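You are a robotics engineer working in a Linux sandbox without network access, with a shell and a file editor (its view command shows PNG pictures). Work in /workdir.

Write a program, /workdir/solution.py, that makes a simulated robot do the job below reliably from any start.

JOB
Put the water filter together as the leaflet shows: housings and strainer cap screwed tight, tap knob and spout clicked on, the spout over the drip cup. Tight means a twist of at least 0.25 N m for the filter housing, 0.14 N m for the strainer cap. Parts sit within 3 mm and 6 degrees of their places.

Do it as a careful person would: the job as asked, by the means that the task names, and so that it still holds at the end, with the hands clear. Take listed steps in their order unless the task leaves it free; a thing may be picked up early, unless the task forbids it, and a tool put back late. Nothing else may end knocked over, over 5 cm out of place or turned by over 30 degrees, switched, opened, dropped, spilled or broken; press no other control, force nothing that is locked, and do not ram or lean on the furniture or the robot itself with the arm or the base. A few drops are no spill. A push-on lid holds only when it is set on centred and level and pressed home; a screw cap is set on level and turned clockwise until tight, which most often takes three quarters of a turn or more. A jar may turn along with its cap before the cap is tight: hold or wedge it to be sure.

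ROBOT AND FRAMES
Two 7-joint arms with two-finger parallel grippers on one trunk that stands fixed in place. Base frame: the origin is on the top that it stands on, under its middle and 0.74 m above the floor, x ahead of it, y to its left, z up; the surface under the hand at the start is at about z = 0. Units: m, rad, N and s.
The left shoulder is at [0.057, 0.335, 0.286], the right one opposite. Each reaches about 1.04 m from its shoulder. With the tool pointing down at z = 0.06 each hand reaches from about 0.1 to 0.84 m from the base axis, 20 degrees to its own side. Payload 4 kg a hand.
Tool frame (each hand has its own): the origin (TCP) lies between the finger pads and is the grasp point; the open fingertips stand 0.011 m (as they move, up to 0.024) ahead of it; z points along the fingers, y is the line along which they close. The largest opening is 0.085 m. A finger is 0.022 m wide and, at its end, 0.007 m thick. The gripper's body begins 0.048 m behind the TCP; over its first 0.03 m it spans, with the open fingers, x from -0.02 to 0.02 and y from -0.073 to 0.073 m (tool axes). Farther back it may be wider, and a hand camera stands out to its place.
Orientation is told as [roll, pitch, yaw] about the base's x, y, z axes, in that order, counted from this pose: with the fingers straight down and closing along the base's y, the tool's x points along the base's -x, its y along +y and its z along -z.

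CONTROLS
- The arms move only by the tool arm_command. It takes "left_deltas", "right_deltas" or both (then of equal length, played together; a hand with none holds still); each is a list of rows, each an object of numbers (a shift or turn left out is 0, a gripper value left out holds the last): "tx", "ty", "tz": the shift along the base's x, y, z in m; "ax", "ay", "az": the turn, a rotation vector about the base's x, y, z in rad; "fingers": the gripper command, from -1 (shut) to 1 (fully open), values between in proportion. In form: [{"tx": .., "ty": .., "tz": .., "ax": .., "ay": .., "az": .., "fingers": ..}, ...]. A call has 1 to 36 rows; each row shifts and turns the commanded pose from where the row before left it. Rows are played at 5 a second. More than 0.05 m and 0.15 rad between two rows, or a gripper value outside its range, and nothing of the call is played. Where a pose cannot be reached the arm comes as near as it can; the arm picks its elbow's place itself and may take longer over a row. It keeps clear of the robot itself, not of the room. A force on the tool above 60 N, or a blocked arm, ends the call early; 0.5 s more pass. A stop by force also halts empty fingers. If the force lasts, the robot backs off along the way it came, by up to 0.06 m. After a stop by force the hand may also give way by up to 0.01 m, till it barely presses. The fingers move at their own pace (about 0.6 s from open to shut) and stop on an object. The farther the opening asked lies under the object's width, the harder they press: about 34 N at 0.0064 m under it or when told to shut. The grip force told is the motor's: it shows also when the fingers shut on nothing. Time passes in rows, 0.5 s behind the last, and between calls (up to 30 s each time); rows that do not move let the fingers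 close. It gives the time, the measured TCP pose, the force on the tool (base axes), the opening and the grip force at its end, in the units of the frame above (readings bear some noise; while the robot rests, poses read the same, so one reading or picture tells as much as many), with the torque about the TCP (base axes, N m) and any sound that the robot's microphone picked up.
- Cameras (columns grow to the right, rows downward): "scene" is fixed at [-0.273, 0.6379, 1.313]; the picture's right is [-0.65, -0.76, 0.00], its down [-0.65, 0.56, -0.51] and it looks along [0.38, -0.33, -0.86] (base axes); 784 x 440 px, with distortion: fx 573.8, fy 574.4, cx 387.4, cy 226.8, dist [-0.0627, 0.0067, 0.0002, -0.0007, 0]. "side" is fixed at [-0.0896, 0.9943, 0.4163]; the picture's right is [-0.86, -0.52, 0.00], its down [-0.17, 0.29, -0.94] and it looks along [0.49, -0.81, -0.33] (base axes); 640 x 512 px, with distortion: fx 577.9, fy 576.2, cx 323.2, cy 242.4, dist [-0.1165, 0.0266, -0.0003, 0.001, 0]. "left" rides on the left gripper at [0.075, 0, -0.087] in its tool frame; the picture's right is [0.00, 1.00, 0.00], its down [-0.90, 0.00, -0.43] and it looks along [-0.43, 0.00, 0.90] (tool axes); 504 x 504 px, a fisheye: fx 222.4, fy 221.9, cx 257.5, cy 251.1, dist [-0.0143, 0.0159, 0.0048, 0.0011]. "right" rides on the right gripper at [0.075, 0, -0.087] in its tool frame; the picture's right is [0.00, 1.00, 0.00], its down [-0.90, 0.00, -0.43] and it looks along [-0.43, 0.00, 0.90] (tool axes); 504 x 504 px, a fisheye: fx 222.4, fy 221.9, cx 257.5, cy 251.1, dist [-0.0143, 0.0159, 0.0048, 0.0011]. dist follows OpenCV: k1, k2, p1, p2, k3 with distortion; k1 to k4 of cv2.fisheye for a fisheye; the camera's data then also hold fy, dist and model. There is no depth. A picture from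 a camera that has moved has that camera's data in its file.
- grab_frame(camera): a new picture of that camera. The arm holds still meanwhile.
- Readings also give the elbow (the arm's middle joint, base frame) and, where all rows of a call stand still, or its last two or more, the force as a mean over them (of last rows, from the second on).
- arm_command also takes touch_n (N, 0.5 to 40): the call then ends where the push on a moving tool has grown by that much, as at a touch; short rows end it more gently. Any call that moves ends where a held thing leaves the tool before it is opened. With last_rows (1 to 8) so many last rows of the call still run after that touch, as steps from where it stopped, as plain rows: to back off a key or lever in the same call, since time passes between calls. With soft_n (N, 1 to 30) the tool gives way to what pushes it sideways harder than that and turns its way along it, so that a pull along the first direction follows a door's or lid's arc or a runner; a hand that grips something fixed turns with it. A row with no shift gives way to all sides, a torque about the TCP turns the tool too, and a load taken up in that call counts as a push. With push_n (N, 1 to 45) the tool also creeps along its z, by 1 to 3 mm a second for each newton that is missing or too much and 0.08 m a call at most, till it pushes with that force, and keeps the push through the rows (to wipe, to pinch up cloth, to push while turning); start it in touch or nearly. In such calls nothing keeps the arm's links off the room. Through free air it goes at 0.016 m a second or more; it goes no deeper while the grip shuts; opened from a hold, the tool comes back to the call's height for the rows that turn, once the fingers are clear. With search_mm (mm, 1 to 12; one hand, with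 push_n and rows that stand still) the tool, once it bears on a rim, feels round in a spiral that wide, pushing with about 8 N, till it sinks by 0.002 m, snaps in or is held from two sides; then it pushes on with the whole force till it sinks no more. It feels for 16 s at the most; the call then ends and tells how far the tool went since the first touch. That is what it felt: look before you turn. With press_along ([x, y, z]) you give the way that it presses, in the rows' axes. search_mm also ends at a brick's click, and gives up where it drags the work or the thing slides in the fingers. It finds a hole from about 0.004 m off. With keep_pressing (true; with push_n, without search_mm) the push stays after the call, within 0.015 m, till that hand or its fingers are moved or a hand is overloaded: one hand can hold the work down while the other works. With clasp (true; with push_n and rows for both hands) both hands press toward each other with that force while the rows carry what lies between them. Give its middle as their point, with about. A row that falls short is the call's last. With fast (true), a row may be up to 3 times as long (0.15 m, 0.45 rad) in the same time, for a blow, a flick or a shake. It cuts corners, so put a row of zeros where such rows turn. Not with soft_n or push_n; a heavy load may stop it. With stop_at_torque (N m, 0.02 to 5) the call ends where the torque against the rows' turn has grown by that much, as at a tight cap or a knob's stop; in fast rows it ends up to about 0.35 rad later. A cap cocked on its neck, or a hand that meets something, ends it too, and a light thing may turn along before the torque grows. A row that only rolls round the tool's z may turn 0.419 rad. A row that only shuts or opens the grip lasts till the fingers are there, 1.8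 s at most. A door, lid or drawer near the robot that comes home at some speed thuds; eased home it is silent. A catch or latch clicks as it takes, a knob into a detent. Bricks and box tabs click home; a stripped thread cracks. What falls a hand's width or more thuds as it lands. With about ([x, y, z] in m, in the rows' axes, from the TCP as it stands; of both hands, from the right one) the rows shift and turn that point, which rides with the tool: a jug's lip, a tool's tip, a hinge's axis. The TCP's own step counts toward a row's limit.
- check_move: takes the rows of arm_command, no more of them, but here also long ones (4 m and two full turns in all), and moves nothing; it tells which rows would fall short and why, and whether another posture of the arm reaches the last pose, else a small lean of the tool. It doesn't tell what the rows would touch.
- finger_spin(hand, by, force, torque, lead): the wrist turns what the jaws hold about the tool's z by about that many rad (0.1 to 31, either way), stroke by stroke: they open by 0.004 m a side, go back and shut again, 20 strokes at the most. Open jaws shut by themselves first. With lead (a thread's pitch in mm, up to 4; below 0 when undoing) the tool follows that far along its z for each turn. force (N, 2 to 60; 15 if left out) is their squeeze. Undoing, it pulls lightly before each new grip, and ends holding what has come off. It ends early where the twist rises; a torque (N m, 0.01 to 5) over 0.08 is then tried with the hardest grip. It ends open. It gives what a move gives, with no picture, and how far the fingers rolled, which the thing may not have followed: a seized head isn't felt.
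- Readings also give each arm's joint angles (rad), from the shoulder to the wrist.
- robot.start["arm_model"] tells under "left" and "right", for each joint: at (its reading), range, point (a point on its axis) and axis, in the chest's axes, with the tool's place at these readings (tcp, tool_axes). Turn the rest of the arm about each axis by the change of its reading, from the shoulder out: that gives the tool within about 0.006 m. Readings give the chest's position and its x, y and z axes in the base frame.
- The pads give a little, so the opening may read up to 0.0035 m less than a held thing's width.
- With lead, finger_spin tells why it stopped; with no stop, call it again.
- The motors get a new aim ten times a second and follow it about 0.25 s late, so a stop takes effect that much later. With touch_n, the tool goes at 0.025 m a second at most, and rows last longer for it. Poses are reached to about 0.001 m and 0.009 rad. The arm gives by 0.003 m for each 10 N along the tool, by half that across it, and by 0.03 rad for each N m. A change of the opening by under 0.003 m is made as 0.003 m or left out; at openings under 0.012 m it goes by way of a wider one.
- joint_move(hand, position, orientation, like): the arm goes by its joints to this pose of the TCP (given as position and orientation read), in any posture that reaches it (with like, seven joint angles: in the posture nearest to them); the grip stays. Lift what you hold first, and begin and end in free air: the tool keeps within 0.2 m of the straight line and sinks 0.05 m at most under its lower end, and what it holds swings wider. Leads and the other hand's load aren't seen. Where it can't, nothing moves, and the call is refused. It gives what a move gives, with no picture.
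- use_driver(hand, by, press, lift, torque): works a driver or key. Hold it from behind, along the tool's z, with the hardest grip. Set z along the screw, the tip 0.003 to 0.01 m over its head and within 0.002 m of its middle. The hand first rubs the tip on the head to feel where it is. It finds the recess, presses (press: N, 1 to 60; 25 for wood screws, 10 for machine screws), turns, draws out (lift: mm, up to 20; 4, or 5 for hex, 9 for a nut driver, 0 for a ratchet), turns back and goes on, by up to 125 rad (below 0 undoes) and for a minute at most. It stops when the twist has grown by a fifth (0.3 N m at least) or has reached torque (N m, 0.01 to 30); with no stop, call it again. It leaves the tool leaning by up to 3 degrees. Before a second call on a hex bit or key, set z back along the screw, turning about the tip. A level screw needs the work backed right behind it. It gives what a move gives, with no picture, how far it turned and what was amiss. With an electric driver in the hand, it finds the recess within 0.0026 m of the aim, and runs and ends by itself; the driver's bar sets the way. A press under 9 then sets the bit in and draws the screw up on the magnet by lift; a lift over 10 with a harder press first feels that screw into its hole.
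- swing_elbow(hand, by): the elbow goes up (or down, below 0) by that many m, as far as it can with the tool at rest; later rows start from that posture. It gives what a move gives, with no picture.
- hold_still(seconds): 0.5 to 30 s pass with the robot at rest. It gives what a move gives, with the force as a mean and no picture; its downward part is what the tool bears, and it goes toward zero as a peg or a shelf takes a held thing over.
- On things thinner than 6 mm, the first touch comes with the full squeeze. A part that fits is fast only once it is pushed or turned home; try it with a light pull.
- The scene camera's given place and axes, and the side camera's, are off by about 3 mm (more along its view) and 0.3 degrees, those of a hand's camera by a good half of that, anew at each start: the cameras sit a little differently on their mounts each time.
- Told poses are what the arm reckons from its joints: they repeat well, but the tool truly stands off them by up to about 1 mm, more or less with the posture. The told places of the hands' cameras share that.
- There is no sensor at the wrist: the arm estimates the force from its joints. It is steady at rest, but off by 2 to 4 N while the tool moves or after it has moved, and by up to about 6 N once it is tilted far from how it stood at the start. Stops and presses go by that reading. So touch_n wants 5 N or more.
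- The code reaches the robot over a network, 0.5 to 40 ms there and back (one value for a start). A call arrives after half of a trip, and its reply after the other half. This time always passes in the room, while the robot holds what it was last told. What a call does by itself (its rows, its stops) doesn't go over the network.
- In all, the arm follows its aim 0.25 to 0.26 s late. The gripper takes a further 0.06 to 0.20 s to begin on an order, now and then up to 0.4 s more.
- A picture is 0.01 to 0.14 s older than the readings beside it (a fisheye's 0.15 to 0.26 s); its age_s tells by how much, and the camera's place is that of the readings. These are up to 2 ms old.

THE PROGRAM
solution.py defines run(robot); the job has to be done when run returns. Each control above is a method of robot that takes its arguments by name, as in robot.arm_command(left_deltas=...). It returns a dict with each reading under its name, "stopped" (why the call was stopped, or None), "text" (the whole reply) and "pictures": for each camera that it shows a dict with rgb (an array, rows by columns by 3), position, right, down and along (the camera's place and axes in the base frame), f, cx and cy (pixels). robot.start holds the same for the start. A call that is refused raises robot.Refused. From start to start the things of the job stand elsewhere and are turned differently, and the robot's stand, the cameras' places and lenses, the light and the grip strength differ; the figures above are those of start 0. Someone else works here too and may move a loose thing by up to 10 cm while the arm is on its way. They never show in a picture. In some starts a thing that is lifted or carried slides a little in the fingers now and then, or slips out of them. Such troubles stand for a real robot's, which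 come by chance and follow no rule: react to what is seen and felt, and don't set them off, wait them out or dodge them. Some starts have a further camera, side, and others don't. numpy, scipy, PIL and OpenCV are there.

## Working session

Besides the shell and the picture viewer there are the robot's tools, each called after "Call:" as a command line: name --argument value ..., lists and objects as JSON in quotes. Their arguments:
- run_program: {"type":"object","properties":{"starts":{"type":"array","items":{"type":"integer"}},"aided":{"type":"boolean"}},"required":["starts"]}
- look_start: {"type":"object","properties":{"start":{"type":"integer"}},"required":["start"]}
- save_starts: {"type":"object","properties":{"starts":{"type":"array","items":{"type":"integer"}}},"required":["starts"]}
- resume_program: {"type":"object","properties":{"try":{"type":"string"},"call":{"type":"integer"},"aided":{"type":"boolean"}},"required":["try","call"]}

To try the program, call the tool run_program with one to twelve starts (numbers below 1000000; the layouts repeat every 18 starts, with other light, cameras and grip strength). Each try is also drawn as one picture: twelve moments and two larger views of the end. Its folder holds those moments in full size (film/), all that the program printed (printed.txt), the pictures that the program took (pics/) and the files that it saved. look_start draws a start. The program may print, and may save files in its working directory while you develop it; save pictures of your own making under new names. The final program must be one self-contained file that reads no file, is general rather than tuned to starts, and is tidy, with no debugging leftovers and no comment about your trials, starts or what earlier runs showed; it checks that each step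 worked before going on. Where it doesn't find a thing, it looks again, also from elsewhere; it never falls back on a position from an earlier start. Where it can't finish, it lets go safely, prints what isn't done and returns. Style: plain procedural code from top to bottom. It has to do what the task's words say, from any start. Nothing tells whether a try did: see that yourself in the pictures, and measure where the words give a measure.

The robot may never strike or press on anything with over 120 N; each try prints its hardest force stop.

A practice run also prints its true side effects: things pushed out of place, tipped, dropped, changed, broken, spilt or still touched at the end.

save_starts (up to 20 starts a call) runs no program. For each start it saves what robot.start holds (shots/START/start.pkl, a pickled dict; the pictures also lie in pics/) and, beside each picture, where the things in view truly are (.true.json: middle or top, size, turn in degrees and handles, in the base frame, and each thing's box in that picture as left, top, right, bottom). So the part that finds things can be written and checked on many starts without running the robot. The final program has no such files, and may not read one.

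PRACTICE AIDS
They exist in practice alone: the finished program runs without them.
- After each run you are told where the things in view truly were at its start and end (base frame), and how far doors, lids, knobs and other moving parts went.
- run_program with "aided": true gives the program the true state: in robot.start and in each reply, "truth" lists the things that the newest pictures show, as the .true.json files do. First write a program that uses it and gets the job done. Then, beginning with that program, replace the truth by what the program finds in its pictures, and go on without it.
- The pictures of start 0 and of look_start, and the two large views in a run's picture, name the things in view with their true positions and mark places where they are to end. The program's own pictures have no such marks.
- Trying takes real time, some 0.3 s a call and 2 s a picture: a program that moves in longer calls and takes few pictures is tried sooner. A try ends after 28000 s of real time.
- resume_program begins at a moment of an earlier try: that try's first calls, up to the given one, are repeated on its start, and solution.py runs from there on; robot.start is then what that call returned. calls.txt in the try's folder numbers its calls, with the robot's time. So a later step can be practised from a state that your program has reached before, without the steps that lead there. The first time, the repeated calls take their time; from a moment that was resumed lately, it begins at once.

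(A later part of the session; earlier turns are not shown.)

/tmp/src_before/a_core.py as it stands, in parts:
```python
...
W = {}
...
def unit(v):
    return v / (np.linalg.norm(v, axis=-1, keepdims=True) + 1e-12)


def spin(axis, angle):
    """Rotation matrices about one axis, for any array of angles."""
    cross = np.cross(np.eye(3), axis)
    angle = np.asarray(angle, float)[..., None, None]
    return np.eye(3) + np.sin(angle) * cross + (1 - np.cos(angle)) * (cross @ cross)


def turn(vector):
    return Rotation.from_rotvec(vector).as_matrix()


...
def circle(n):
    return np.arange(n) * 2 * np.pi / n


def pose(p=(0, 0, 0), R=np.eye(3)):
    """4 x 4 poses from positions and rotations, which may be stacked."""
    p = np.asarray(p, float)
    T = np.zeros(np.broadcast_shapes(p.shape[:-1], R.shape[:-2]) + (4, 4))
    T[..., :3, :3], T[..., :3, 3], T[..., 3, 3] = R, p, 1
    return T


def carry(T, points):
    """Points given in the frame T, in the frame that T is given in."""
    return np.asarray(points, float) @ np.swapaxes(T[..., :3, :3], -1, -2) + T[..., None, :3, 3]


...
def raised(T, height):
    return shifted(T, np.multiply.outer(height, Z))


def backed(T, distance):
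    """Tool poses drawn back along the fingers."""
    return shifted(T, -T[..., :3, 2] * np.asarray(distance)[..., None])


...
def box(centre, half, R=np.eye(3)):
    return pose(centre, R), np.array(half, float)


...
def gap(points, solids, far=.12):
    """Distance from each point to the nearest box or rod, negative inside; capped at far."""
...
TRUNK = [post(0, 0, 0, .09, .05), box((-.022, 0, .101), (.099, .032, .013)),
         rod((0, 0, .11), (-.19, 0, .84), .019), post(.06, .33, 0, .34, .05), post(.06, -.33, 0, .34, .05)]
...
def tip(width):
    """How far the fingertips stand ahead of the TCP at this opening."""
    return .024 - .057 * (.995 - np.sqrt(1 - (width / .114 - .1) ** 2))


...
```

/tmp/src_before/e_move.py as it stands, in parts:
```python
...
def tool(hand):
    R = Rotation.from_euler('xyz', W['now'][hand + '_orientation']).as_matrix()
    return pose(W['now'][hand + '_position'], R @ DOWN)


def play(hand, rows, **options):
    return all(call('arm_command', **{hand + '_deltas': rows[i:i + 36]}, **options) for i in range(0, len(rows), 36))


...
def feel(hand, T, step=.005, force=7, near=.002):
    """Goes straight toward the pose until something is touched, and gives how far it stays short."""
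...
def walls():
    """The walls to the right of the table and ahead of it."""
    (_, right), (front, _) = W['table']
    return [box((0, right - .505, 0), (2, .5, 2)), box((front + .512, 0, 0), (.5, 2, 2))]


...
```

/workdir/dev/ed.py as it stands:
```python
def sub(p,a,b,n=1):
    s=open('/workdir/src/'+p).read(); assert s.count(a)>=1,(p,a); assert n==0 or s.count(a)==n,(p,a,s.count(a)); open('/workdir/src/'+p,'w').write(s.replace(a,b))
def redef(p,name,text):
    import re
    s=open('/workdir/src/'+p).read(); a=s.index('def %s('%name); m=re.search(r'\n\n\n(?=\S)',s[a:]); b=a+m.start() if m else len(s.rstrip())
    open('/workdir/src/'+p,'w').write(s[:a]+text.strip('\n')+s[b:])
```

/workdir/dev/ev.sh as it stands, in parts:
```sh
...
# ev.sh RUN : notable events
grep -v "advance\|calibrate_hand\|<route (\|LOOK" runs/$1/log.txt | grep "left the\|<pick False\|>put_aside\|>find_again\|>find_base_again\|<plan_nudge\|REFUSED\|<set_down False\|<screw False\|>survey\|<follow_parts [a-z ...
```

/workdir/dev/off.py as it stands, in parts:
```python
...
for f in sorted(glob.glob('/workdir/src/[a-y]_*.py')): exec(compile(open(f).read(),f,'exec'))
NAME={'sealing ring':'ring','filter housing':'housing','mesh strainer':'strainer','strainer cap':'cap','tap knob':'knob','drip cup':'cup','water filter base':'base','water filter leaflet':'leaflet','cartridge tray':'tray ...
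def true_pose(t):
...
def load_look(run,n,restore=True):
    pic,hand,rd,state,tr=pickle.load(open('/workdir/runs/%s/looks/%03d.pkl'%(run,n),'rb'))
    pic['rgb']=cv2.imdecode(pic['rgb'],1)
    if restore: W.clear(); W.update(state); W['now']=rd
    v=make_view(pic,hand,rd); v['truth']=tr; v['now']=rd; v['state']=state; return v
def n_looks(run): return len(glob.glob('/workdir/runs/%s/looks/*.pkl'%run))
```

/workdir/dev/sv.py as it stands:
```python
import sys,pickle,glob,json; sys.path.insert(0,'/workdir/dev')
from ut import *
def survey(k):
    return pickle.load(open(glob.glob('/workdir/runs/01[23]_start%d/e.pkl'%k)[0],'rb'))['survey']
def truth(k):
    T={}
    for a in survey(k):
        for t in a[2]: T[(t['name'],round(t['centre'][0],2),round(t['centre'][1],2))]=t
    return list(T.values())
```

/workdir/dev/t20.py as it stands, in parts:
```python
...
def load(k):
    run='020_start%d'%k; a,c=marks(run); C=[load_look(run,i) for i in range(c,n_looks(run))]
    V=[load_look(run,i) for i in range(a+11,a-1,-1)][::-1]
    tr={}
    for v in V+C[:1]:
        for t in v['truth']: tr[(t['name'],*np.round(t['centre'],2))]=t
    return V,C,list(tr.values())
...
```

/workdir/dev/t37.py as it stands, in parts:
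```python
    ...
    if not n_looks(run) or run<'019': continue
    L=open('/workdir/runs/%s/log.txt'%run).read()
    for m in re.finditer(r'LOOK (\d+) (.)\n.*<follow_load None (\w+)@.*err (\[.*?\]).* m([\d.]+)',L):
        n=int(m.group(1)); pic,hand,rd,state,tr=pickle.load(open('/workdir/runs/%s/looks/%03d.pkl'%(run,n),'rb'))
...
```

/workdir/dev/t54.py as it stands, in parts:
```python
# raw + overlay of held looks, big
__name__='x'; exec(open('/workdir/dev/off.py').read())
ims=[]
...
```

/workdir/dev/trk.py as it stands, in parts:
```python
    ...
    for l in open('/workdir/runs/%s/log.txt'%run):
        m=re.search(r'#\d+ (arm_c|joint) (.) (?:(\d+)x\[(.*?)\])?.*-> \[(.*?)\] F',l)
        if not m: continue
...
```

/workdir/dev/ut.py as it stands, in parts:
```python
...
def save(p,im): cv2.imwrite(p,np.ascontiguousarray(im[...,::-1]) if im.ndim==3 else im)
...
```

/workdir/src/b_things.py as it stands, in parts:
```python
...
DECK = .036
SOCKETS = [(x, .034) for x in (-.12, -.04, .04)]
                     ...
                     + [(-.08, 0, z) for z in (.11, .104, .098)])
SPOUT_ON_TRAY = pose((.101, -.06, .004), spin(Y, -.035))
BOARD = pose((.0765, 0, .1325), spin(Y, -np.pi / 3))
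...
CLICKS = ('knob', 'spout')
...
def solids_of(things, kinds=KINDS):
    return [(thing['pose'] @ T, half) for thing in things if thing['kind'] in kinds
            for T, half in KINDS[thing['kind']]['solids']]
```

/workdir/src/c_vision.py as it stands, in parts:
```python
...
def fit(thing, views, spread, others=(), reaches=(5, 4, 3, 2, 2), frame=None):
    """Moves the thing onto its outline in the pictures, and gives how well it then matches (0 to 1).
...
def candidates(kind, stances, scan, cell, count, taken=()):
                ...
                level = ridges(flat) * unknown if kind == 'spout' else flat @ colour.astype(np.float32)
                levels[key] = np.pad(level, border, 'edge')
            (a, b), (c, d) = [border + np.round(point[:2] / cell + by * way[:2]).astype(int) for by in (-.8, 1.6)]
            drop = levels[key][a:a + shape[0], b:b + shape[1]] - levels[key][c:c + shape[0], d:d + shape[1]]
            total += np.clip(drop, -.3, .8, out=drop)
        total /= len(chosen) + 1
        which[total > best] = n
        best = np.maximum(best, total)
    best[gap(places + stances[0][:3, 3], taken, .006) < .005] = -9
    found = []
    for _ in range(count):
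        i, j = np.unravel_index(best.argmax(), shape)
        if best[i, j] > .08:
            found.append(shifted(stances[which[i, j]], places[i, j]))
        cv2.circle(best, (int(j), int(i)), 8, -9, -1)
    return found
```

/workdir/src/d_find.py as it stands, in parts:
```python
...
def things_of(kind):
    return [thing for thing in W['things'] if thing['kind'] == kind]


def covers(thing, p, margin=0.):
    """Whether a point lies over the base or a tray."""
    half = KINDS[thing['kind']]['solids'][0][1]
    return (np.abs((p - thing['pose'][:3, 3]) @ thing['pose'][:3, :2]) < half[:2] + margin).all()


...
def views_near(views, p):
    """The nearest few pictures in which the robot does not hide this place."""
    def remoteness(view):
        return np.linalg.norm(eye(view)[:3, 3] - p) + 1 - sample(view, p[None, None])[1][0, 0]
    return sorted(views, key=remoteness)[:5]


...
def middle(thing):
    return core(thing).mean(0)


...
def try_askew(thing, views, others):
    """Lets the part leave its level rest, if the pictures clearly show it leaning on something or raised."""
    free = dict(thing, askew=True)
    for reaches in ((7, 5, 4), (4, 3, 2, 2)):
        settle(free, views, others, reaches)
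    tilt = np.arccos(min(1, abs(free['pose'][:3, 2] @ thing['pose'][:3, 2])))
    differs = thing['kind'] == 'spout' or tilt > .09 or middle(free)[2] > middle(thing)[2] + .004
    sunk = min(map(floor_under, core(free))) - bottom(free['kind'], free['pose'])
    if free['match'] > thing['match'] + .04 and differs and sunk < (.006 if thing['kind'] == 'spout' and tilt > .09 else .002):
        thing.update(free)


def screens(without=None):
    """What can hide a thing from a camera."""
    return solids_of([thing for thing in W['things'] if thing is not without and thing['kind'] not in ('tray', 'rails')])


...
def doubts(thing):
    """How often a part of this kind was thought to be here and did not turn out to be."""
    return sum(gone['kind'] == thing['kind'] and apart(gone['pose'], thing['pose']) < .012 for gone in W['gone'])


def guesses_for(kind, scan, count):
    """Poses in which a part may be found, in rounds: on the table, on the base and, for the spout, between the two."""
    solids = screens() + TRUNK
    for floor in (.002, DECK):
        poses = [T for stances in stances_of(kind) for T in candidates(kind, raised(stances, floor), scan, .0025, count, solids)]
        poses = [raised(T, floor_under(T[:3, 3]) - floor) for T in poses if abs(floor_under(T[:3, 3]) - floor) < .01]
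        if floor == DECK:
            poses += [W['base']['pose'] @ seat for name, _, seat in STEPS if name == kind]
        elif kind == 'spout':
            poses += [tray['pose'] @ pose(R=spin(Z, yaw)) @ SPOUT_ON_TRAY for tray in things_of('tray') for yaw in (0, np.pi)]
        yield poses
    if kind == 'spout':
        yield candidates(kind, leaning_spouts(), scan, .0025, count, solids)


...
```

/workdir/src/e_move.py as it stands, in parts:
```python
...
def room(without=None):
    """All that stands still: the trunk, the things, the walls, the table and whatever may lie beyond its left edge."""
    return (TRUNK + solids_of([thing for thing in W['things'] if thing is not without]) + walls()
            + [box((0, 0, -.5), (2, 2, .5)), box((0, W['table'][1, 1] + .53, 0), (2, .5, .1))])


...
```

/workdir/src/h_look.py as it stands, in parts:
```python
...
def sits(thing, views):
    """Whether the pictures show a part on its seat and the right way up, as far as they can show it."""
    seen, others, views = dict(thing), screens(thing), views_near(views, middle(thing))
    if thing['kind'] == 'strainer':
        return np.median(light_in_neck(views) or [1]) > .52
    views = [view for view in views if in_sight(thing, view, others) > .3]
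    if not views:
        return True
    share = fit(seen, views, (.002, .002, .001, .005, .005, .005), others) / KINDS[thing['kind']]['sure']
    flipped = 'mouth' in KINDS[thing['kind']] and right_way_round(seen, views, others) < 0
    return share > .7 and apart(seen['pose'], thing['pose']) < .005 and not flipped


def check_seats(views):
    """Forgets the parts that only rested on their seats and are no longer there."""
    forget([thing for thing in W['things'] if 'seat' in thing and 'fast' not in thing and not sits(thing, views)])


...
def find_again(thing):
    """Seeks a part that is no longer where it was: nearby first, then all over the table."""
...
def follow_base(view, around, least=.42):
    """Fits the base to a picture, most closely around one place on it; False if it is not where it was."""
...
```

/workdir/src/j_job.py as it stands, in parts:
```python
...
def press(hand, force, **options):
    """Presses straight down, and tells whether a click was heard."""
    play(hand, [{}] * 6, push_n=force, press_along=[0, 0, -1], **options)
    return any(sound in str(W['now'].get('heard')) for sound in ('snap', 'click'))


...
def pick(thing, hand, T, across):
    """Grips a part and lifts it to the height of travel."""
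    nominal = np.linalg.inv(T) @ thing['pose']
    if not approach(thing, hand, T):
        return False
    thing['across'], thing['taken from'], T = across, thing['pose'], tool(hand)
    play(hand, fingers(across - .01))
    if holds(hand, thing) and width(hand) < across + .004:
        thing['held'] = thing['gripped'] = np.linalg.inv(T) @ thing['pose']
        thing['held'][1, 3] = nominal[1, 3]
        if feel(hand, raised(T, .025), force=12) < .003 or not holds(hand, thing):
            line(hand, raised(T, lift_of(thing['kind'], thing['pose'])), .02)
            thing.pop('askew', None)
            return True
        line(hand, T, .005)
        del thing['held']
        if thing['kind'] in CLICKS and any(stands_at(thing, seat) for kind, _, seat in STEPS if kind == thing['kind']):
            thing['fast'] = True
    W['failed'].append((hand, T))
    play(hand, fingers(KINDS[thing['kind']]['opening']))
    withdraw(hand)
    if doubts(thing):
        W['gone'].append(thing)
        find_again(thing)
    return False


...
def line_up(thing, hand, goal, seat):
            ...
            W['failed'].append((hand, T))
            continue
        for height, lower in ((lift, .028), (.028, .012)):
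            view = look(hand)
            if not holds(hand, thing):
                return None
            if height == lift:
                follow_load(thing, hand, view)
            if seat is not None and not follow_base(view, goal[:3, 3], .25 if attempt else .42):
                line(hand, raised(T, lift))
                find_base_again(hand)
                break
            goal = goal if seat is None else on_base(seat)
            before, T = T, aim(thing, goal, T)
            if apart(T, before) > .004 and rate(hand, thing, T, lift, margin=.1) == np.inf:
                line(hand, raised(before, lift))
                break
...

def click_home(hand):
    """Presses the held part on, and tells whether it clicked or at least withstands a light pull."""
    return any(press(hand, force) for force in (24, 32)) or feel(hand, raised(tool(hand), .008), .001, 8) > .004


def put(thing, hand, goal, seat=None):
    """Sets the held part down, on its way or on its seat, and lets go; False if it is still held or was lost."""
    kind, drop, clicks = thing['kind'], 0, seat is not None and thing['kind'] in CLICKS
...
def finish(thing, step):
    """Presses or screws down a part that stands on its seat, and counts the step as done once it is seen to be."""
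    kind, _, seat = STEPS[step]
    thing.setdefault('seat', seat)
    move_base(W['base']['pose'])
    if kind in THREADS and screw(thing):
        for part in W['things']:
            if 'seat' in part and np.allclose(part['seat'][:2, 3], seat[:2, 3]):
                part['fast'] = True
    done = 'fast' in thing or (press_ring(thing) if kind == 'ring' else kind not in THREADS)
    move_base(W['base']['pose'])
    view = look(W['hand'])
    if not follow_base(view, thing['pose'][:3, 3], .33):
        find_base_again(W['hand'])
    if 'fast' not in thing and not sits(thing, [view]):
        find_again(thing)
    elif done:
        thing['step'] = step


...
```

View /workdir/dev/a.png

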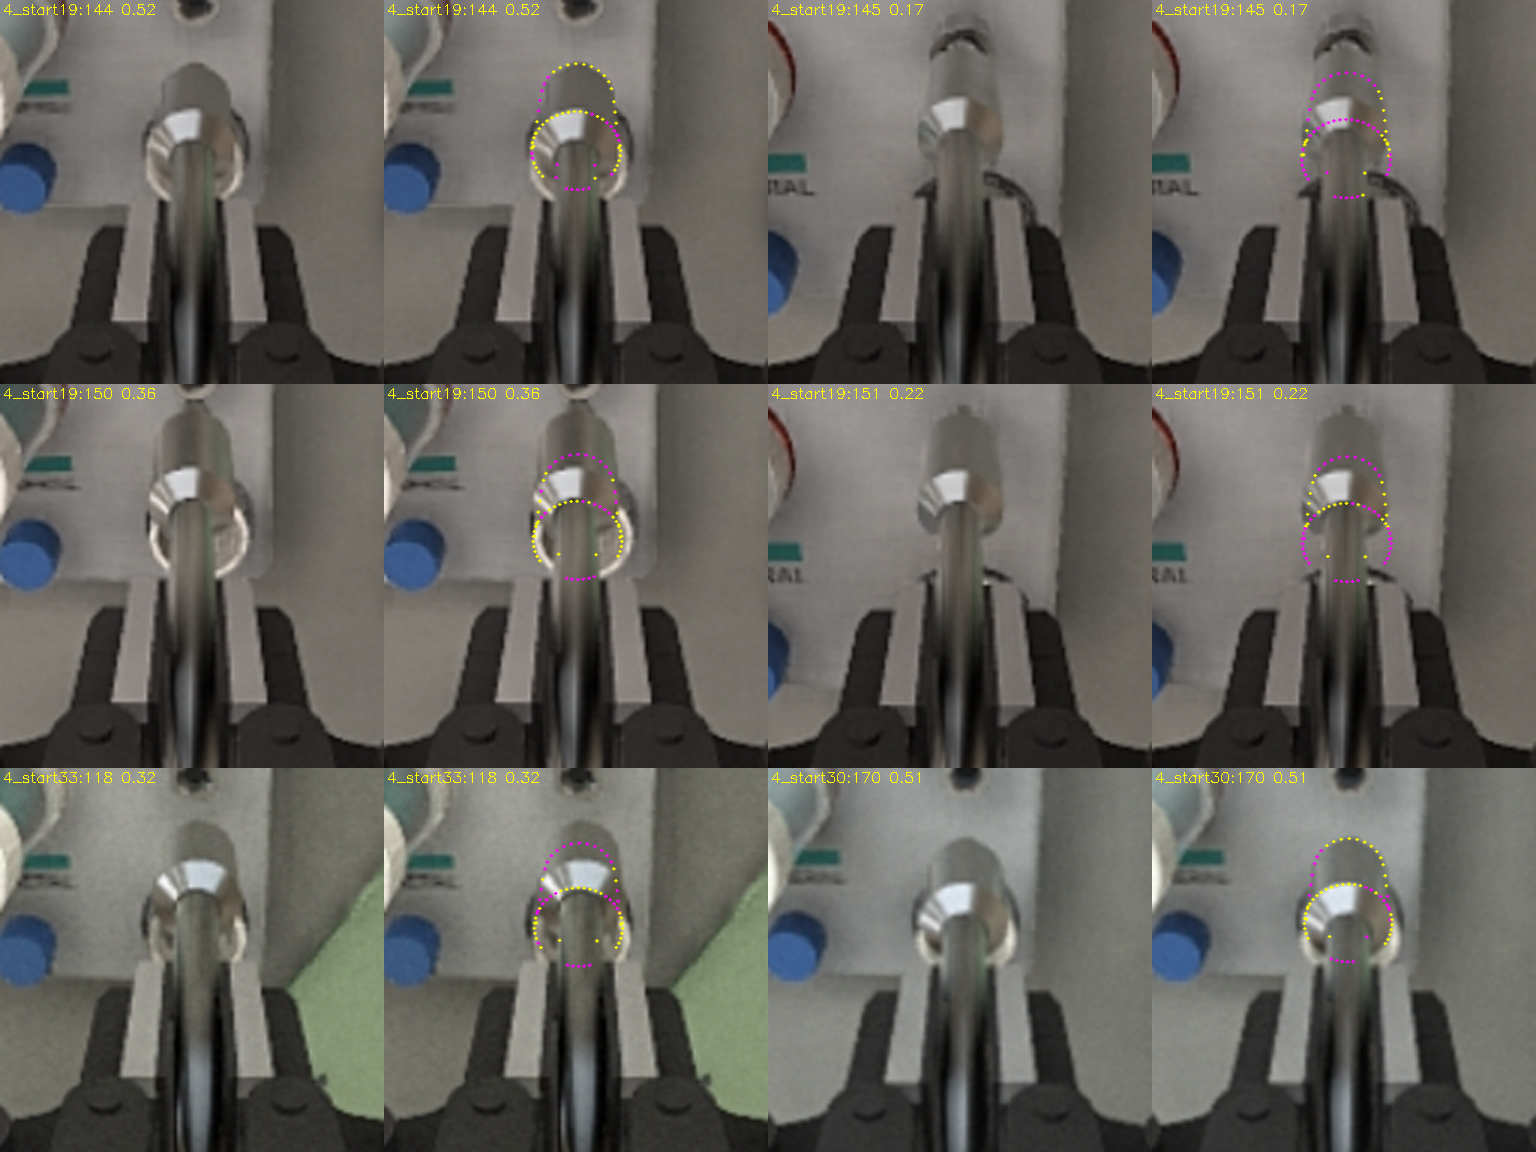

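```bash
cd /workdir; cat > dev/t55.py <<'EOF'
# ring releases: offset at the low look, and whether / on which side it hung
__name__='x'; exec(open('/workdir/dev/off.py').read())
import re
np.set_printoptions(precision=1,suppress=True,linewidth=200)
for run in sorted(glob.glob('/workdir/runs/02[34]_start*'))+sorted(glob.glob('/workdir/runs/02[5-9]_start*')):
    run=run.split('/')[-1]; L=open('/workdir/runs/%s/log.txt'%run).read()
    for m in re.finditer(r'>put ring (\w+) <.*?> <.*?>\n(.*?)<put (True|False)(.*?)LOOK (\d+)',L,re.S):
        if m.group(3)=='False': continue
        n0=int(re.findall(r'LOOK (\d+)',m.group(2))[-1]); n1=int(m.group(5))
        v1=load_look(run,n1); v0=load_look(run,n0); h=load(); hand=m.group(1); T=tool(hand)
        B=true_pose([t for t in v0['truth'] if t['name']=='water filter base'][0])['pose']
        P=T@h['held']; S=min(carry(B,[(*s,0) for s in SOCKETS]),key=lambda s:np.linalg.norm(s[:2]-P[:2,3]))
        t0=min([t for t in v0['truth'] if t['name']=='sealing ring'],key=lambda t:np.linalg.norm(t['centre']-P[:3,3]))
        t1=min([t for t in v1['truth'] if t['name']=='sealing ring'],key=lambda t:np.linalg.norm(t['centre'][:2]-S[:2]))
        tipp=backed(T,-tip(.007))[:3,3]; near=unit((tipp-P[:3,3])*(1,1,0)); side=np.cross(Z,near)
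        sd=re.search(r'>set_down \w+ <\[(.*?)\] (\d+)deg',m.group(2)); last=re.findall(r'-> \[(.*?)\] F',m.group(2)[:m.group(2).index('<set_down')])[-1]
        end=np.array(last.split(),float)/1000; c=np.array(t0['centre'])+end-T[:3,3]; off=(c-S)*1000
        s='%s %s tooltilt %2s off near %.1f side %.1f z %.1f tilt0 %s -> tilt %s'%(run,hand[0],sd.group(2),off@near,off@side,off[2],t0['tilt'],t1['tilt'])
        if t1['tilt']>5:
            W.update(v1['state']); best=None
            for a in circle(8):
                th=dict(kind='ring',pose=pose(t1['centre'],turn(.38*(spin(Z,a)@X)))); mm=fit(th,[v1],(.002,.002,.001,.1,.1,.1),[],(5,4,3,2))
                if best is None or mm>best[0]: best=(mm,th['pose'])
            n=best[1][:3,2]*np.sign(best[1][2,2]); hi=-unit(n*(1,1,0)); s+=' high side at %.0f deg from the grip (m%.2f)'%(np.degrees(np.arctan2(hi@side,hi@near)),best[0])
        print(s)
EOF
python dev/t55.py
```

```text
023_start18 r tooltilt  4 off near 0.7 side 1.1 z 56.8 tilt0 1 -> tilt 0
023_start18 l tooltilt  6 off near -0.3 side 0.5 z 55.4 tilt0 1 -> tilt 0
023_start18 l tooltilt  7 off near 0.6 side 1.6 z 56.0 tilt0 2 -> tilt 20 high side at -85 deg from the grip (m0.65)
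023_start20 r tooltilt  2 off near 0.6 side 0.5 z 57.3 tilt0 2 -> tilt 0
023_start20 r tooltilt  5 off near -0.3 side 0.7 z 56.3 tilt0 2 -> tilt 0
023_start20 l tooltilt 10 off near 0.5 side -0.7 z 56.1 tilt0 1 -> tilt 0
023_start21 r tooltilt  4 off near -0.3 side 1.3 z 56.5 tilt0 2 -> tilt 19 high side at 18 deg from the grip (m0.82)
023_start21 r tooltilt 23 off near 1.0 side -1.6 z 55.7 tilt0 1 -> tilt 21 high side at 109 deg from the grip (m0.82)
023_start21 r tooltilt  4 off near -1.4 side 0.2 z 56.6 tilt0 1 -> tilt 0
023_start21 l tooltilt  7 off near 0.7 side -1.3 z 57.0 tilt0 1 -> tilt 0
023_start24 l tooltilt 14 off near 0.7 side -2.3 z 56.5 tilt0 1 -> tilt 21 high side at 84 deg from the grip (m0.84)
023_start24 r tooltilt 22 off near 0.5 side 0.2 z 55.7 tilt0 2 -> tilt 0
023_start24 r tooltilt 12 off near 0.3 side 0.3 z 56.1 tilt0 2 -> tilt 0
023_start24 r tooltilt  7 off near 0.2 side 0.1 z 56.1 tilt0 2 -> tilt 0
023_start25 r tooltilt  3 off near 1.5 side -0.3 z 55.6 tilt0 1 -> tilt 0
023_start25 l tooltilt  3 off near 0.3 side 0.3 z 57.4 tilt0 1 -> tilt 0
023_start25 r tooltilt  6 off near -0.4 side 0.6 z 55.0 tilt0 1 -> tilt 0
023_start26 r tooltilt  4 off near -0.2 side 0.1 z 56.6 tilt0 2 -> tilt 0
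023_start26 r tooltilt  4 off near 0.9 side -0.3 z 55.3 tilt0 1 -> tilt 0
023_start26 l tooltilt  2 off near 0.0 side -0.7 z 56.2 tilt0 1 -> tilt 0
023_start28 r tooltilt  2 off near 0.1 side -0.3 z 56.9 tilt0 1 -> tilt 0
023_start28 r tooltilt 10 off near -0.6 side 0.1 z 54.1 tilt0 1 -> tilt 0
023_start28 r tooltilt  6 off near -1.1 side 1.3 z 57.5 tilt0 3 -> tilt 0
023_start29 r tooltilt  1 off near -0.3 side 1.9 z 56.6 tilt0 2 -> tilt 0
023_start29 r tooltilt  4 off near 0.4 side 0.2 z 56.7 tilt0 1 -> tilt 0
023_start29 l tooltilt  8 off near 0.6 side -1.3 z 57.1 tilt0 2 -> tilt 0
023_start31 r tooltilt  6 off near 0.1 side 0.8 z 56.7 tilt0 1 -> tilt 0
023_start31 r tooltilt 10 off near 0.7 side -1.2 z 57.0 tilt0 2 -> tilt 0
023_start31 r tooltilt 16 off near 0.6 side -0.2 z 54.1 tilt0 1 -> tilt 0
023_start32 l tooltilt 15 off near -0.0 side 0.8 z 57.0 tilt0 2 -> tilt 0
023_start32 r tooltilt 12 off near -0.0 side -0.5 z 55.1 tilt0 2 -> tilt 0
023_start32 r tooltilt  7 off near 0.4 side 1.1 z 55.4 tilt0 2 -> tilt 0
023_start34 r tooltilt  6 off near -0.1 side 0.8 z 56.1 tilt0 1 -> tilt 0
023_start34 r tooltilt 10 off near 0.1 side 0.8 z 55.9 tilt0 1 -> tilt 0
023_start34 l tooltilt 13 off near 0.4 side 0.3 z 57.0 tilt0 1 -> tilt 0
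023_start35 l tooltilt  4 off near 1.1 side -1.7 z 58.8 tilt0 2 -> tilt 0
023_start35 l tooltilt  9 off near 0.5 side -1.2 z 55.8 tilt0 1 -> tilt 0
023_start35 r tooltilt  9 off near 0.1 side -1.4 z 58.3 tilt0 2 -> tilt 0
024_start19 r tooltilt  2 off near -0.1 side 1.9 z 57.5 tilt0 1 -> tilt 23 high side at -79 deg from the grip (m0.84)
024_start19 l tooltilt  5 off near 1.5 side 0.3 z 56.1 tilt0 1 -> tilt 18 high side at 151 deg from the grip (m0.84)
024_start19 r tooltilt 11 off near 1.0 side -1.8 z 56.2 tilt0 2 -> tilt 19 high side at 68 deg from the grip (m0.86)
024_start22 r tooltilt 11 off near -0.7 side -1.9 z 56.2 tilt0 1 -> tilt 16 high side at 98 deg from the grip (m0.81)
024_start22 r tooltilt 13 off near 1.2 side 0.2 z 56.3 tilt0 0 -> tilt 0
024_start22 r tooltilt  2 off near 1.1 side 1.3 z 60.2 tilt0 2 -> tilt 27 high side at -124 deg from the grip (m0.60)
024_start22 l tooltilt 25 off near 1.8 side 2.3 z 56.6 tilt0 1 -> tilt 23 high side at -125 deg from the grip (m0.63)
024_start23 r tooltilt  5 off near -0.3 side -0.4 z 56.6 tilt0 1 -> tilt 0
024_start23 r tooltilt  9 off near 1.3 side 1.2 z 59.8 tilt0 3 -> tilt 25 high side at -129 deg from the grip (m0.73)
024_start23 l tooltilt 13 off near 1.4 side -1.7 z 58.2 tilt0 3 -> tilt 23 high side at 87 deg from the grip (m0.86)
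024_start26 r tooltilt  4 off near -0.7 side 0.2 z 55.4 tilt0 1 -> tilt 0
024_start26 r tooltilt  3 off near 0.9 side -0.4 z 56.4 tilt0 2 -> tilt 0
024_start26 l tooltilt  5 off near 0.8 side -0.2 z 55.3 tilt0 1 -> tilt 0
024_start27 r tooltilt  5 off near -0.3 side -0.6 z 56.6 tilt0 2 -> tilt 0
024_start27 l tooltilt 11 off near 1.3 side 1.4 z 58.4 tilt0 2 -> tilt 0
024_start27 l tooltilt  7 off near 0.4 side -0.6 z 57.3 tilt0 2 -> tilt 18 high side at 167 deg from the grip (m0.78)
024_start27 l tooltilt 25 off near 1.1 side 0.3 z 55.9 tilt0 2 -> tilt 17 high side at -132 deg from the grip (m0.60)
024_start27 r tooltilt 22 off near -0.5 side -0.8 z 55.8 tilt0 1 -> tilt 0
024_start30 r tooltilt  3 off near -0.2 side 0.4 z 56.1 tilt0 2 -> tilt 0
024_start30 r tooltilt  6 off near 0.3 side 0.6 z 57.2 tilt0 1 -> tilt 0
024_start30 r tooltilt 10 off near 1.1 side 0.6 z 56.0 tilt0 2 -> tilt 0
024_start31 r tooltilt  9 off near 2.0 side 0.5 z 57.7 tilt0 2 -> tilt 0
024_start31 r tooltilt  8 off near 0.8 side 1.3 z 56.8 tilt0 2 -> tilt 0
024_start31 r tooltilt 12 off near -0.2 side -0.6 z 57.3 tilt0 1 -> tilt 0
024_start32 l tooltilt 11 off near -0.2 side 0.8 z 56.1 tilt0 2 -> tilt 0
024_start32 r tooltilt  9 off near -0.3 side -0.2 z 55.9 tilt0 1 -> tilt 0
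024_start32 r tooltilt 13 off near 1.4 side 0.1 z 58.4 tilt0 2 -> tilt 0
024_start33 r tooltilt  5 off near -1.9 side 0.4 z 56.4 tilt0 2 -> tilt 0
024_start33 r tooltilt 22 off near 3.7 side 3.2 z 58.7 tilt0 2 -> tilt 28 high side at -132 deg from the grip (m0.77)
024_start33 l tooltilt 14 off near 1.2 side 1.8 z 56.3 tilt0 2 -> tilt 0
024_start35 l tooltilt  6 off near 1.7 side -2.1 z 59.2 tilt0 3 -> tilt 26 high side at 149 deg from the grip (m0.84)
024_start35 l tooltilt 12 off near 0.3 side -1.3 z 56.0 tilt0 1 -> tilt 0
024_start35 r tooltilt 12 off near -0.4 side -1.4 z 58.9 tilt0 10 -> tilt 0
024_start38 r tooltilt  5 off near 0.4 side 0.5 z 55.9 tilt0 1 -> tilt 0
024_start52 r tooltilt  3 off near 0.0 side 0.9 z 56.0 tilt0 2 -> tilt 0
024_start52 r tooltilt  6 off near 0.9 side 1.7 z 56.7 tilt0 2 -> tilt 19 high side at -90 deg from the grip (m0.77)
024_start52 l tooltilt 12 off near 1.2 side -0.3 z 56.3 tilt0 1 -> tilt 0
```

```bash
cd /workdir; cat > dev/t56.py <<'EOF'
# ring releases: where the sideways error comes from
__name__='x'; exec(open('/workdir/dev/off.py').read())
import re
np.set_printoptions(precision=2,suppress=True,linewidth=200)
R=[]
for run in sorted(glob.glob('/workdir/runs/02[34]_start*')):
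    run=run.split('/')[-1]; L=open('/workdir/runs/%s/log.txt'%run).read()
    for m in re.finditer(r'>put ring (\w+) <.*?> <.*?>\n(.*?)<put (True|False)(.*?)LOOK (\d+)',L,re.S):
        if m.group(3)=='False': continue
        n0=int(re.findall(r'LOOK (\d+)',m.group(2))[-1]); n1=int(m.group(5))
        v1=load_look(run,n1); v0=load_look(run,n0); h=load(); hand=m.group(1); T=tool(hand)
        P=T@h['held']; S0=min(carry(W['base']['pose'],[(*s,0) for s in SOCKETS]),key=lambda s:np.linalg.norm(s[:2]-P[:2,3]))
        follow_base(v0,S0+.04*Z,.2); Sb=min(carry(W['base']['pose'],[(*s,.054) for s in SOCKETS]),key=lambda s:np.linalg.norm(s[:2]-P[:2,3]))
        t0=min([t for t in v0['truth'] if t['name']=='sealing ring'],key=lambda t:np.linalg.norm(t['centre']-P[:3,3]))
        t1=min([t for t in v1['truth'] if t['name']=='sealing ring'],key=lambda t:np.linalg.norm(t['centre'][:2]-Sb[:2]))
        tipp=backed(T,-tip(.007))[:3,3]; near=unit((tipp-P[:3,3])*(1,1,0)); side=np.cross(Z,near); A=np.array([near,side])
        last=re.findall(r'-> \[(.*?)\] F',m.group(2)[:m.group(2).index('<set_down')])[-1]; end=np.array(last.split(),float)/1000
        sd=np.array(re.search(r'>set_down \w+ <\[(.*?)\] (\d+)deg',m.group(2)).group(1).split(),float)/1000
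        seen=dict(h,pose=P); fit(seen,[v0],(.003,.003,.001,.05,.05,.05),screens(h),(5,3,2,2))
        B=true_pose([t for t in v0['truth'] if t['name']=='water filter base'][0])['pose']; S=min(carry(B,[(*s,0) for s in SOCKETS]),key=lambda s:np.linalg.norm(s[:2]-P[:2,3]))
        R.append(np.r_[A@(t0['centre']-P[:3,3]),A@(Sb-S),A@(end-sd),A@(seen['pose'][:3,3]-P[:3,3]),np.linalg.inv(T)[0]@P[:,3]]*1000); R[-1]=np.r_[R[-1],t1['tilt']>5]
R=np.array(R); np.save('/tmp/R.npy',R)
print('cols: true-believed ring (2), believed-true socket (2), tracking (2), refit-believed (2), held x'); print('mean',R.mean(0)); print('std',R.std(0))
print(R[R[:,-1]>0])
for nm,e in (('now',R[:,0:2]+R[:,2:4]+R[:,4:6]),('refit',R[:,0:2]+R[:,2:4]+R[:,4:6]-R[:,6:8]),('notrack',R[:,0:2]+R[:,2:4]),('both',R[:,0:2]+R[:,2:4]-R[:,6:8])): print(nm,e.mean(0),e.std(0))
EOF
python dev/t56.py
```

```text
cols: true-believed ring (2), believed-true socket (2), tracking (2), refit-believed (2), held x
mean [ 0.56  0.22 -0.06 -0.04 -0.07 -0.05  0.21  0.02 -0.53  0.23]
std [0.76 1.03 0.72 0.96 0.38 0.42 0.32 0.29 0.78 0.42]
[[ 0.68 -0.13  0.06  1.83 -0.06  0.22  0.31  0.57 -0.59  1.  ]
 [ 0.23 -0.16  0.22  1.39 -0.69  0.17  0.08  0.29  0.37  1.  ]
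 [ 1.39 -0.53 -0.4  -0.45  0.06 -0.6   0.53 -0.1  -0.09  1.  ]
 [-0.61 -0.63  0.8  -1.16  0.55 -0.44  0.04 -0.52 -0.6   1.  ]
 [ 0.2   0.19 -0.22  0.97 -0.23  0.59  0.4   0.61 -0.51  1.  ]
 [ 1.06 -0.55 -0.11  0.3   0.36  0.61  0.26  0.24 -0.69  1.  ]
 [ 1.32 -0.29 -0.56 -1.08  0.3  -0.45 -0.   -0.11 -0.18  1.  ]
 [ 0.19 -0.21 -0.41 -1.35 -0.47 -0.26  0.27 -0.32  0.68  1.  ]
 [ 2.1   0.59 -1.14  0.13 -0.    0.72  0.41  0.14 -0.75  1.  ]
 [ 1.35  0.71  0.28  0.94  0.27  0.5  -0.07  0.36 -0.93  1.  ]
 [ 0.38  0.58  0.55  1.    0.27 -0.42  0.34 -0.15 -1.41  1.  ]
 [ 0.47 -1.23  1.28  0.01 -0.38 -0.34  0.34 -0.35 -1.36  1.  ]
 [ 0.08 -0.93  0.23  1.16  0.06 -0.67  0.32  0.09 -0.78  1.  ]
 [ 0.63  1.68  0.98 -1.6  -0.63  0.    0.87 -0.1  -0.52  1.  ]
 [ 2.07  1.22  1.29  1.72  0.36  0.37  0.59  0.48 -0.38  1.  ]
 [ 1.51 -0.3  -0.45 -0.96  0.69 -0.83 -0.2   0.35 -0.67  1.  ]
 [ 1.06  0.69  0.12  0.79 -0.31  0.04  0.78  0.22 -0.17  1.  ]]
now [0.43 0.13] [0.83 1.09]
refit [0.21 0.11] [0.76 1.01]
notrack [0.5  0.18] [0.75 0.95]
both [0.29 0.16] [0.66 0.86]
```

```bash
cd /workdir; rm -rf /tmp/src_024; cp -r src /tmp/src_024; cat dev/ed.py; cat > /tmp/e1.py <<'EOF'
exec(open('/workdir/dev/ed.py').read())
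# flat ring on the deck was masked out
sub('c_vision',"best[gap(places + stances[0][:3, 3], taken, .006) < .005] = -9","best[gap(places + stances[0][:3, 3] + .003 * Z, taken, .006) < .005] = -9")
sub('d_find',"""        if floor == DECK:
            poses +=""","""        poses = [T for T in poses if kind != 'ring' or T[2, 3] < floor + .006 or any(covers(t, T[:3, 3]) for t in things_of('tray'))]
        if floor == DECK:
            poses +=""")
sub('d_find',"""    free = dict(thing, askew=True)
""","""    if thing['kind'] == 'spout' and thing['pose'][2, 2] > .9:
        return
    free = dict(thing, askew=True)
""")
sub('d_find',"middle(free)[2] > middle(thing)[2] + .004","abs(middle(free) - middle(thing))[2] > .004")
# nothing goes under the spout's neck
sub('e_move',"""    return (TRUNK + solids_of([thing for thing in W['things'] if thing is not without]) + walls()
""","""    things = [thing for thing in W['things'] if thing is not without]
    arches = [(thing['pose'] @ ARCH[0], ARCH[1]) for thing in things if thing['kind'] == 'spout' and thing['pose'][2, 2] > .9]
    return (TRUNK + solids_of(things) + arches + walls()
""")
sub('b_things',"""SPOUT_ON_TRAY =""","""# A finger that went under the spout's neck would hook it on the way up.
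ARCH = box((-.04, 0, .068), (.047, .008, .068))
SPOUT_ON_TRAY =""")
sub('j_job',"""    if doubts(thing):
        W['gone'].append(thing)
        find_again(thing)
    return False
""","""    if 'fast' not in thing:
        W['gone'].append(thing)
        find_again(thing)
    return False
""")
redef('j_job','click_home','''def click_home(hand):
    """Presses the held part on, and tells whether it clicked or at least withstands a light pull."""
    if any(press(hand, force) for force in (24, 32)):
        return True
    play(hand, [{}] * 4)
    return feel(hand, raised(tool(hand), .008), .001, 8) > .004
''')
sub('j_job',"not follow_base(view, goal[:3, 3], .25 if attempt else .42)","not follow_base(view, goal[:3, 3], .42 if height == lift and not attempt else .25)")
sub('j_job',"""    if 'fast' not in thing and not sits(thing, [view]):
        find_again(thing)""","""    if (kind == 'ring' and not done) or not sits(thing, [view]):
        find_again(thing)""")
sub('h_look',"""    seen, others, views = dict(thing), screens(thing), views_near(views, middle(thing))
""","""    if 'fast' in thing and thing['kind'] not in CLICKS:
        return True
    seen, others, views = dict(thing), screens(thing), views_near(views, middle(thing))
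""")
sub('h_look',"if 'seat' in thing and 'fast' not in thing and not sits(thing, views)])","if 'seat' in thing and not sits(thing, views)])")
sub('h_look','"""Forgets the parts that only rested on their seats and are no longer there."""','"""Forgets the parts that are no longer on their seats."""')
EOF
python /tmp/e1.py
cat > dev/t57.py <<'EOF'
# sits() on the clicked parts: at the finish look and in the last three views
__name__='x'; exec(open('/workdir/dev/off.py').read())
import re
_fit=fit
def fit(*a,**k):
    global M; M=_fit(*a,**k); return M
for run in sorted(glob.glob('/workdir/runs/02[34]_start*')):
    run=run.split('/')[-1]; L=open('/workdir/runs/%s/log.txt'%run).read(); s=run
    for kind in ('knob','spout'):
        m=re.search(r'>finish %s.*?LOOK (\d+)'%kind[:4],L,re.S)
        if not m: continue
        v=load_look(run,int(m.group(1))); t=things_of(kind)[0]; follow_base(v,t['pose'][:3,3],.33); M=-1; r=sits(t,[v]); s+=' | %s %s %.2f'%(kind,r,M)
        n=n_looks(run); V=[load_look(run,i) for i in (n-3,n-2,n-1)]
        if things_of(kind): M=-1; r=sits(things_of(kind)[0],V); s+=' end %s %.2f'%(r,M)
    print(s)
EOF
python dev/t57.py
```

```text
def sub(p,a,b,n=1):
    s=open('/workdir/src/'+p).read(); assert s.count(a)>=1,(p,a); assert n==0 or s.count(a)==n,(p,a,s.count(a)); open('/workdir/src/'+p,'w').write(s.replace(a,b))
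def redef(p,name,text):
    import re
    s=open('/workdir/src/'+p).read(); a=s.index('def %s('%name); m=re.search(r'\n\n\n(?=\S)',s[a:]); b=a+m.start() if m else len(s.rstrip())
    open('/workdir/src/'+p,'w').write(s[:a]+text.strip('\n')+s[b:])
023_start18 | knob True 0.60 end True 0.61 | spout False 0.27 end True 0.33
023_start20 | knob True 0.69 end True 0.74 | spout True 0.37 end True 0.44
023_start21 | knob True 0.72 end True 0.76 | spout True 0.33 end True 0.40
023_start24 | knob True 0.73 end True 0.78 | spout True 0.39 end True 0.34
023_start25 | knob True 0.73 end True 0.76 | spout True 0.35 end True 0.39
023_start26 | knob True 0.69 end True 0.77 | spout True 0.31 end True 0.41
023_start28 | knob True 0.74 end True 0.79 | spout True 0.44 end True 0.32
023_start29 | knob True 0.70 end True 0.70 | spout True 0.30 end True 0.39
023_start31
023_start32
023_start34 | knob True 0.77 end True 0.73 | spout True 0.34 end True 0.40
023_start35
024_start19 | knob True 0.72 end True 0.78 | spout False 0.14 end False 0.20
024_start22 | knob True 0.62 end True -1.00
024_start23 | knob True 0.64 end True 0.67 | spout True 0.33 end True 0.37
024_start26 | knob True 0.70 end True 0.77 | spout True 0.33 end True 0.40
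024_start27 | knob True 0.70 end True 0.79 | spout True 0.37 end True 0.36
024_start30 | knob True 0.72 end True 0.75 | spout True 0.31 end True 0.37
024_start31 | knob True 0.67 end True 0.73 | spout True 0.34 end True 0.37
024_start32 | knob True 0.67 end True 0.76 | spout False 0.19 end False 0.18
024_start33 | knob True 0.70 end True 0.75 | spout True 0.40 end True 0.40
024_start35 | knob True 0.70 end True 0.77 | spout True 0.38 end True 0.37
024_start38
024_start52 | knob True 0.68 end True 0.78 | spout True 0.35 end True 0.42Traceback (most recent call last):
  File "/tmp/e1.py", line 3, in <module>
    sub('c_vision',"best[gap(places + stances[0][:3, 3], taken, .006) < .005] = -9","best[gap(places + stances[0][:3, 3] + .003 * Z, taken, .006) < .005] = -9")
    ~~~^^^^^^^^^^^^^^^^^^^^^^^^^^^^^^^^^^^^^^^^^^^^^^^^^^^^^^^^^^^^^^^^^^^^^^^^^^^^^^^^^^^^^^^^^^^^^^^^^^^^^^^^^^^^^^^^^^^^^^^^^^^^^^^^^^^^^^^^^^^^^^^^^^^^^^^^^
  File "<string>", line 2, in sub
FileNotFoundError: [Errno 2] No such file or directory: '/workdir/src/c_vision'
```

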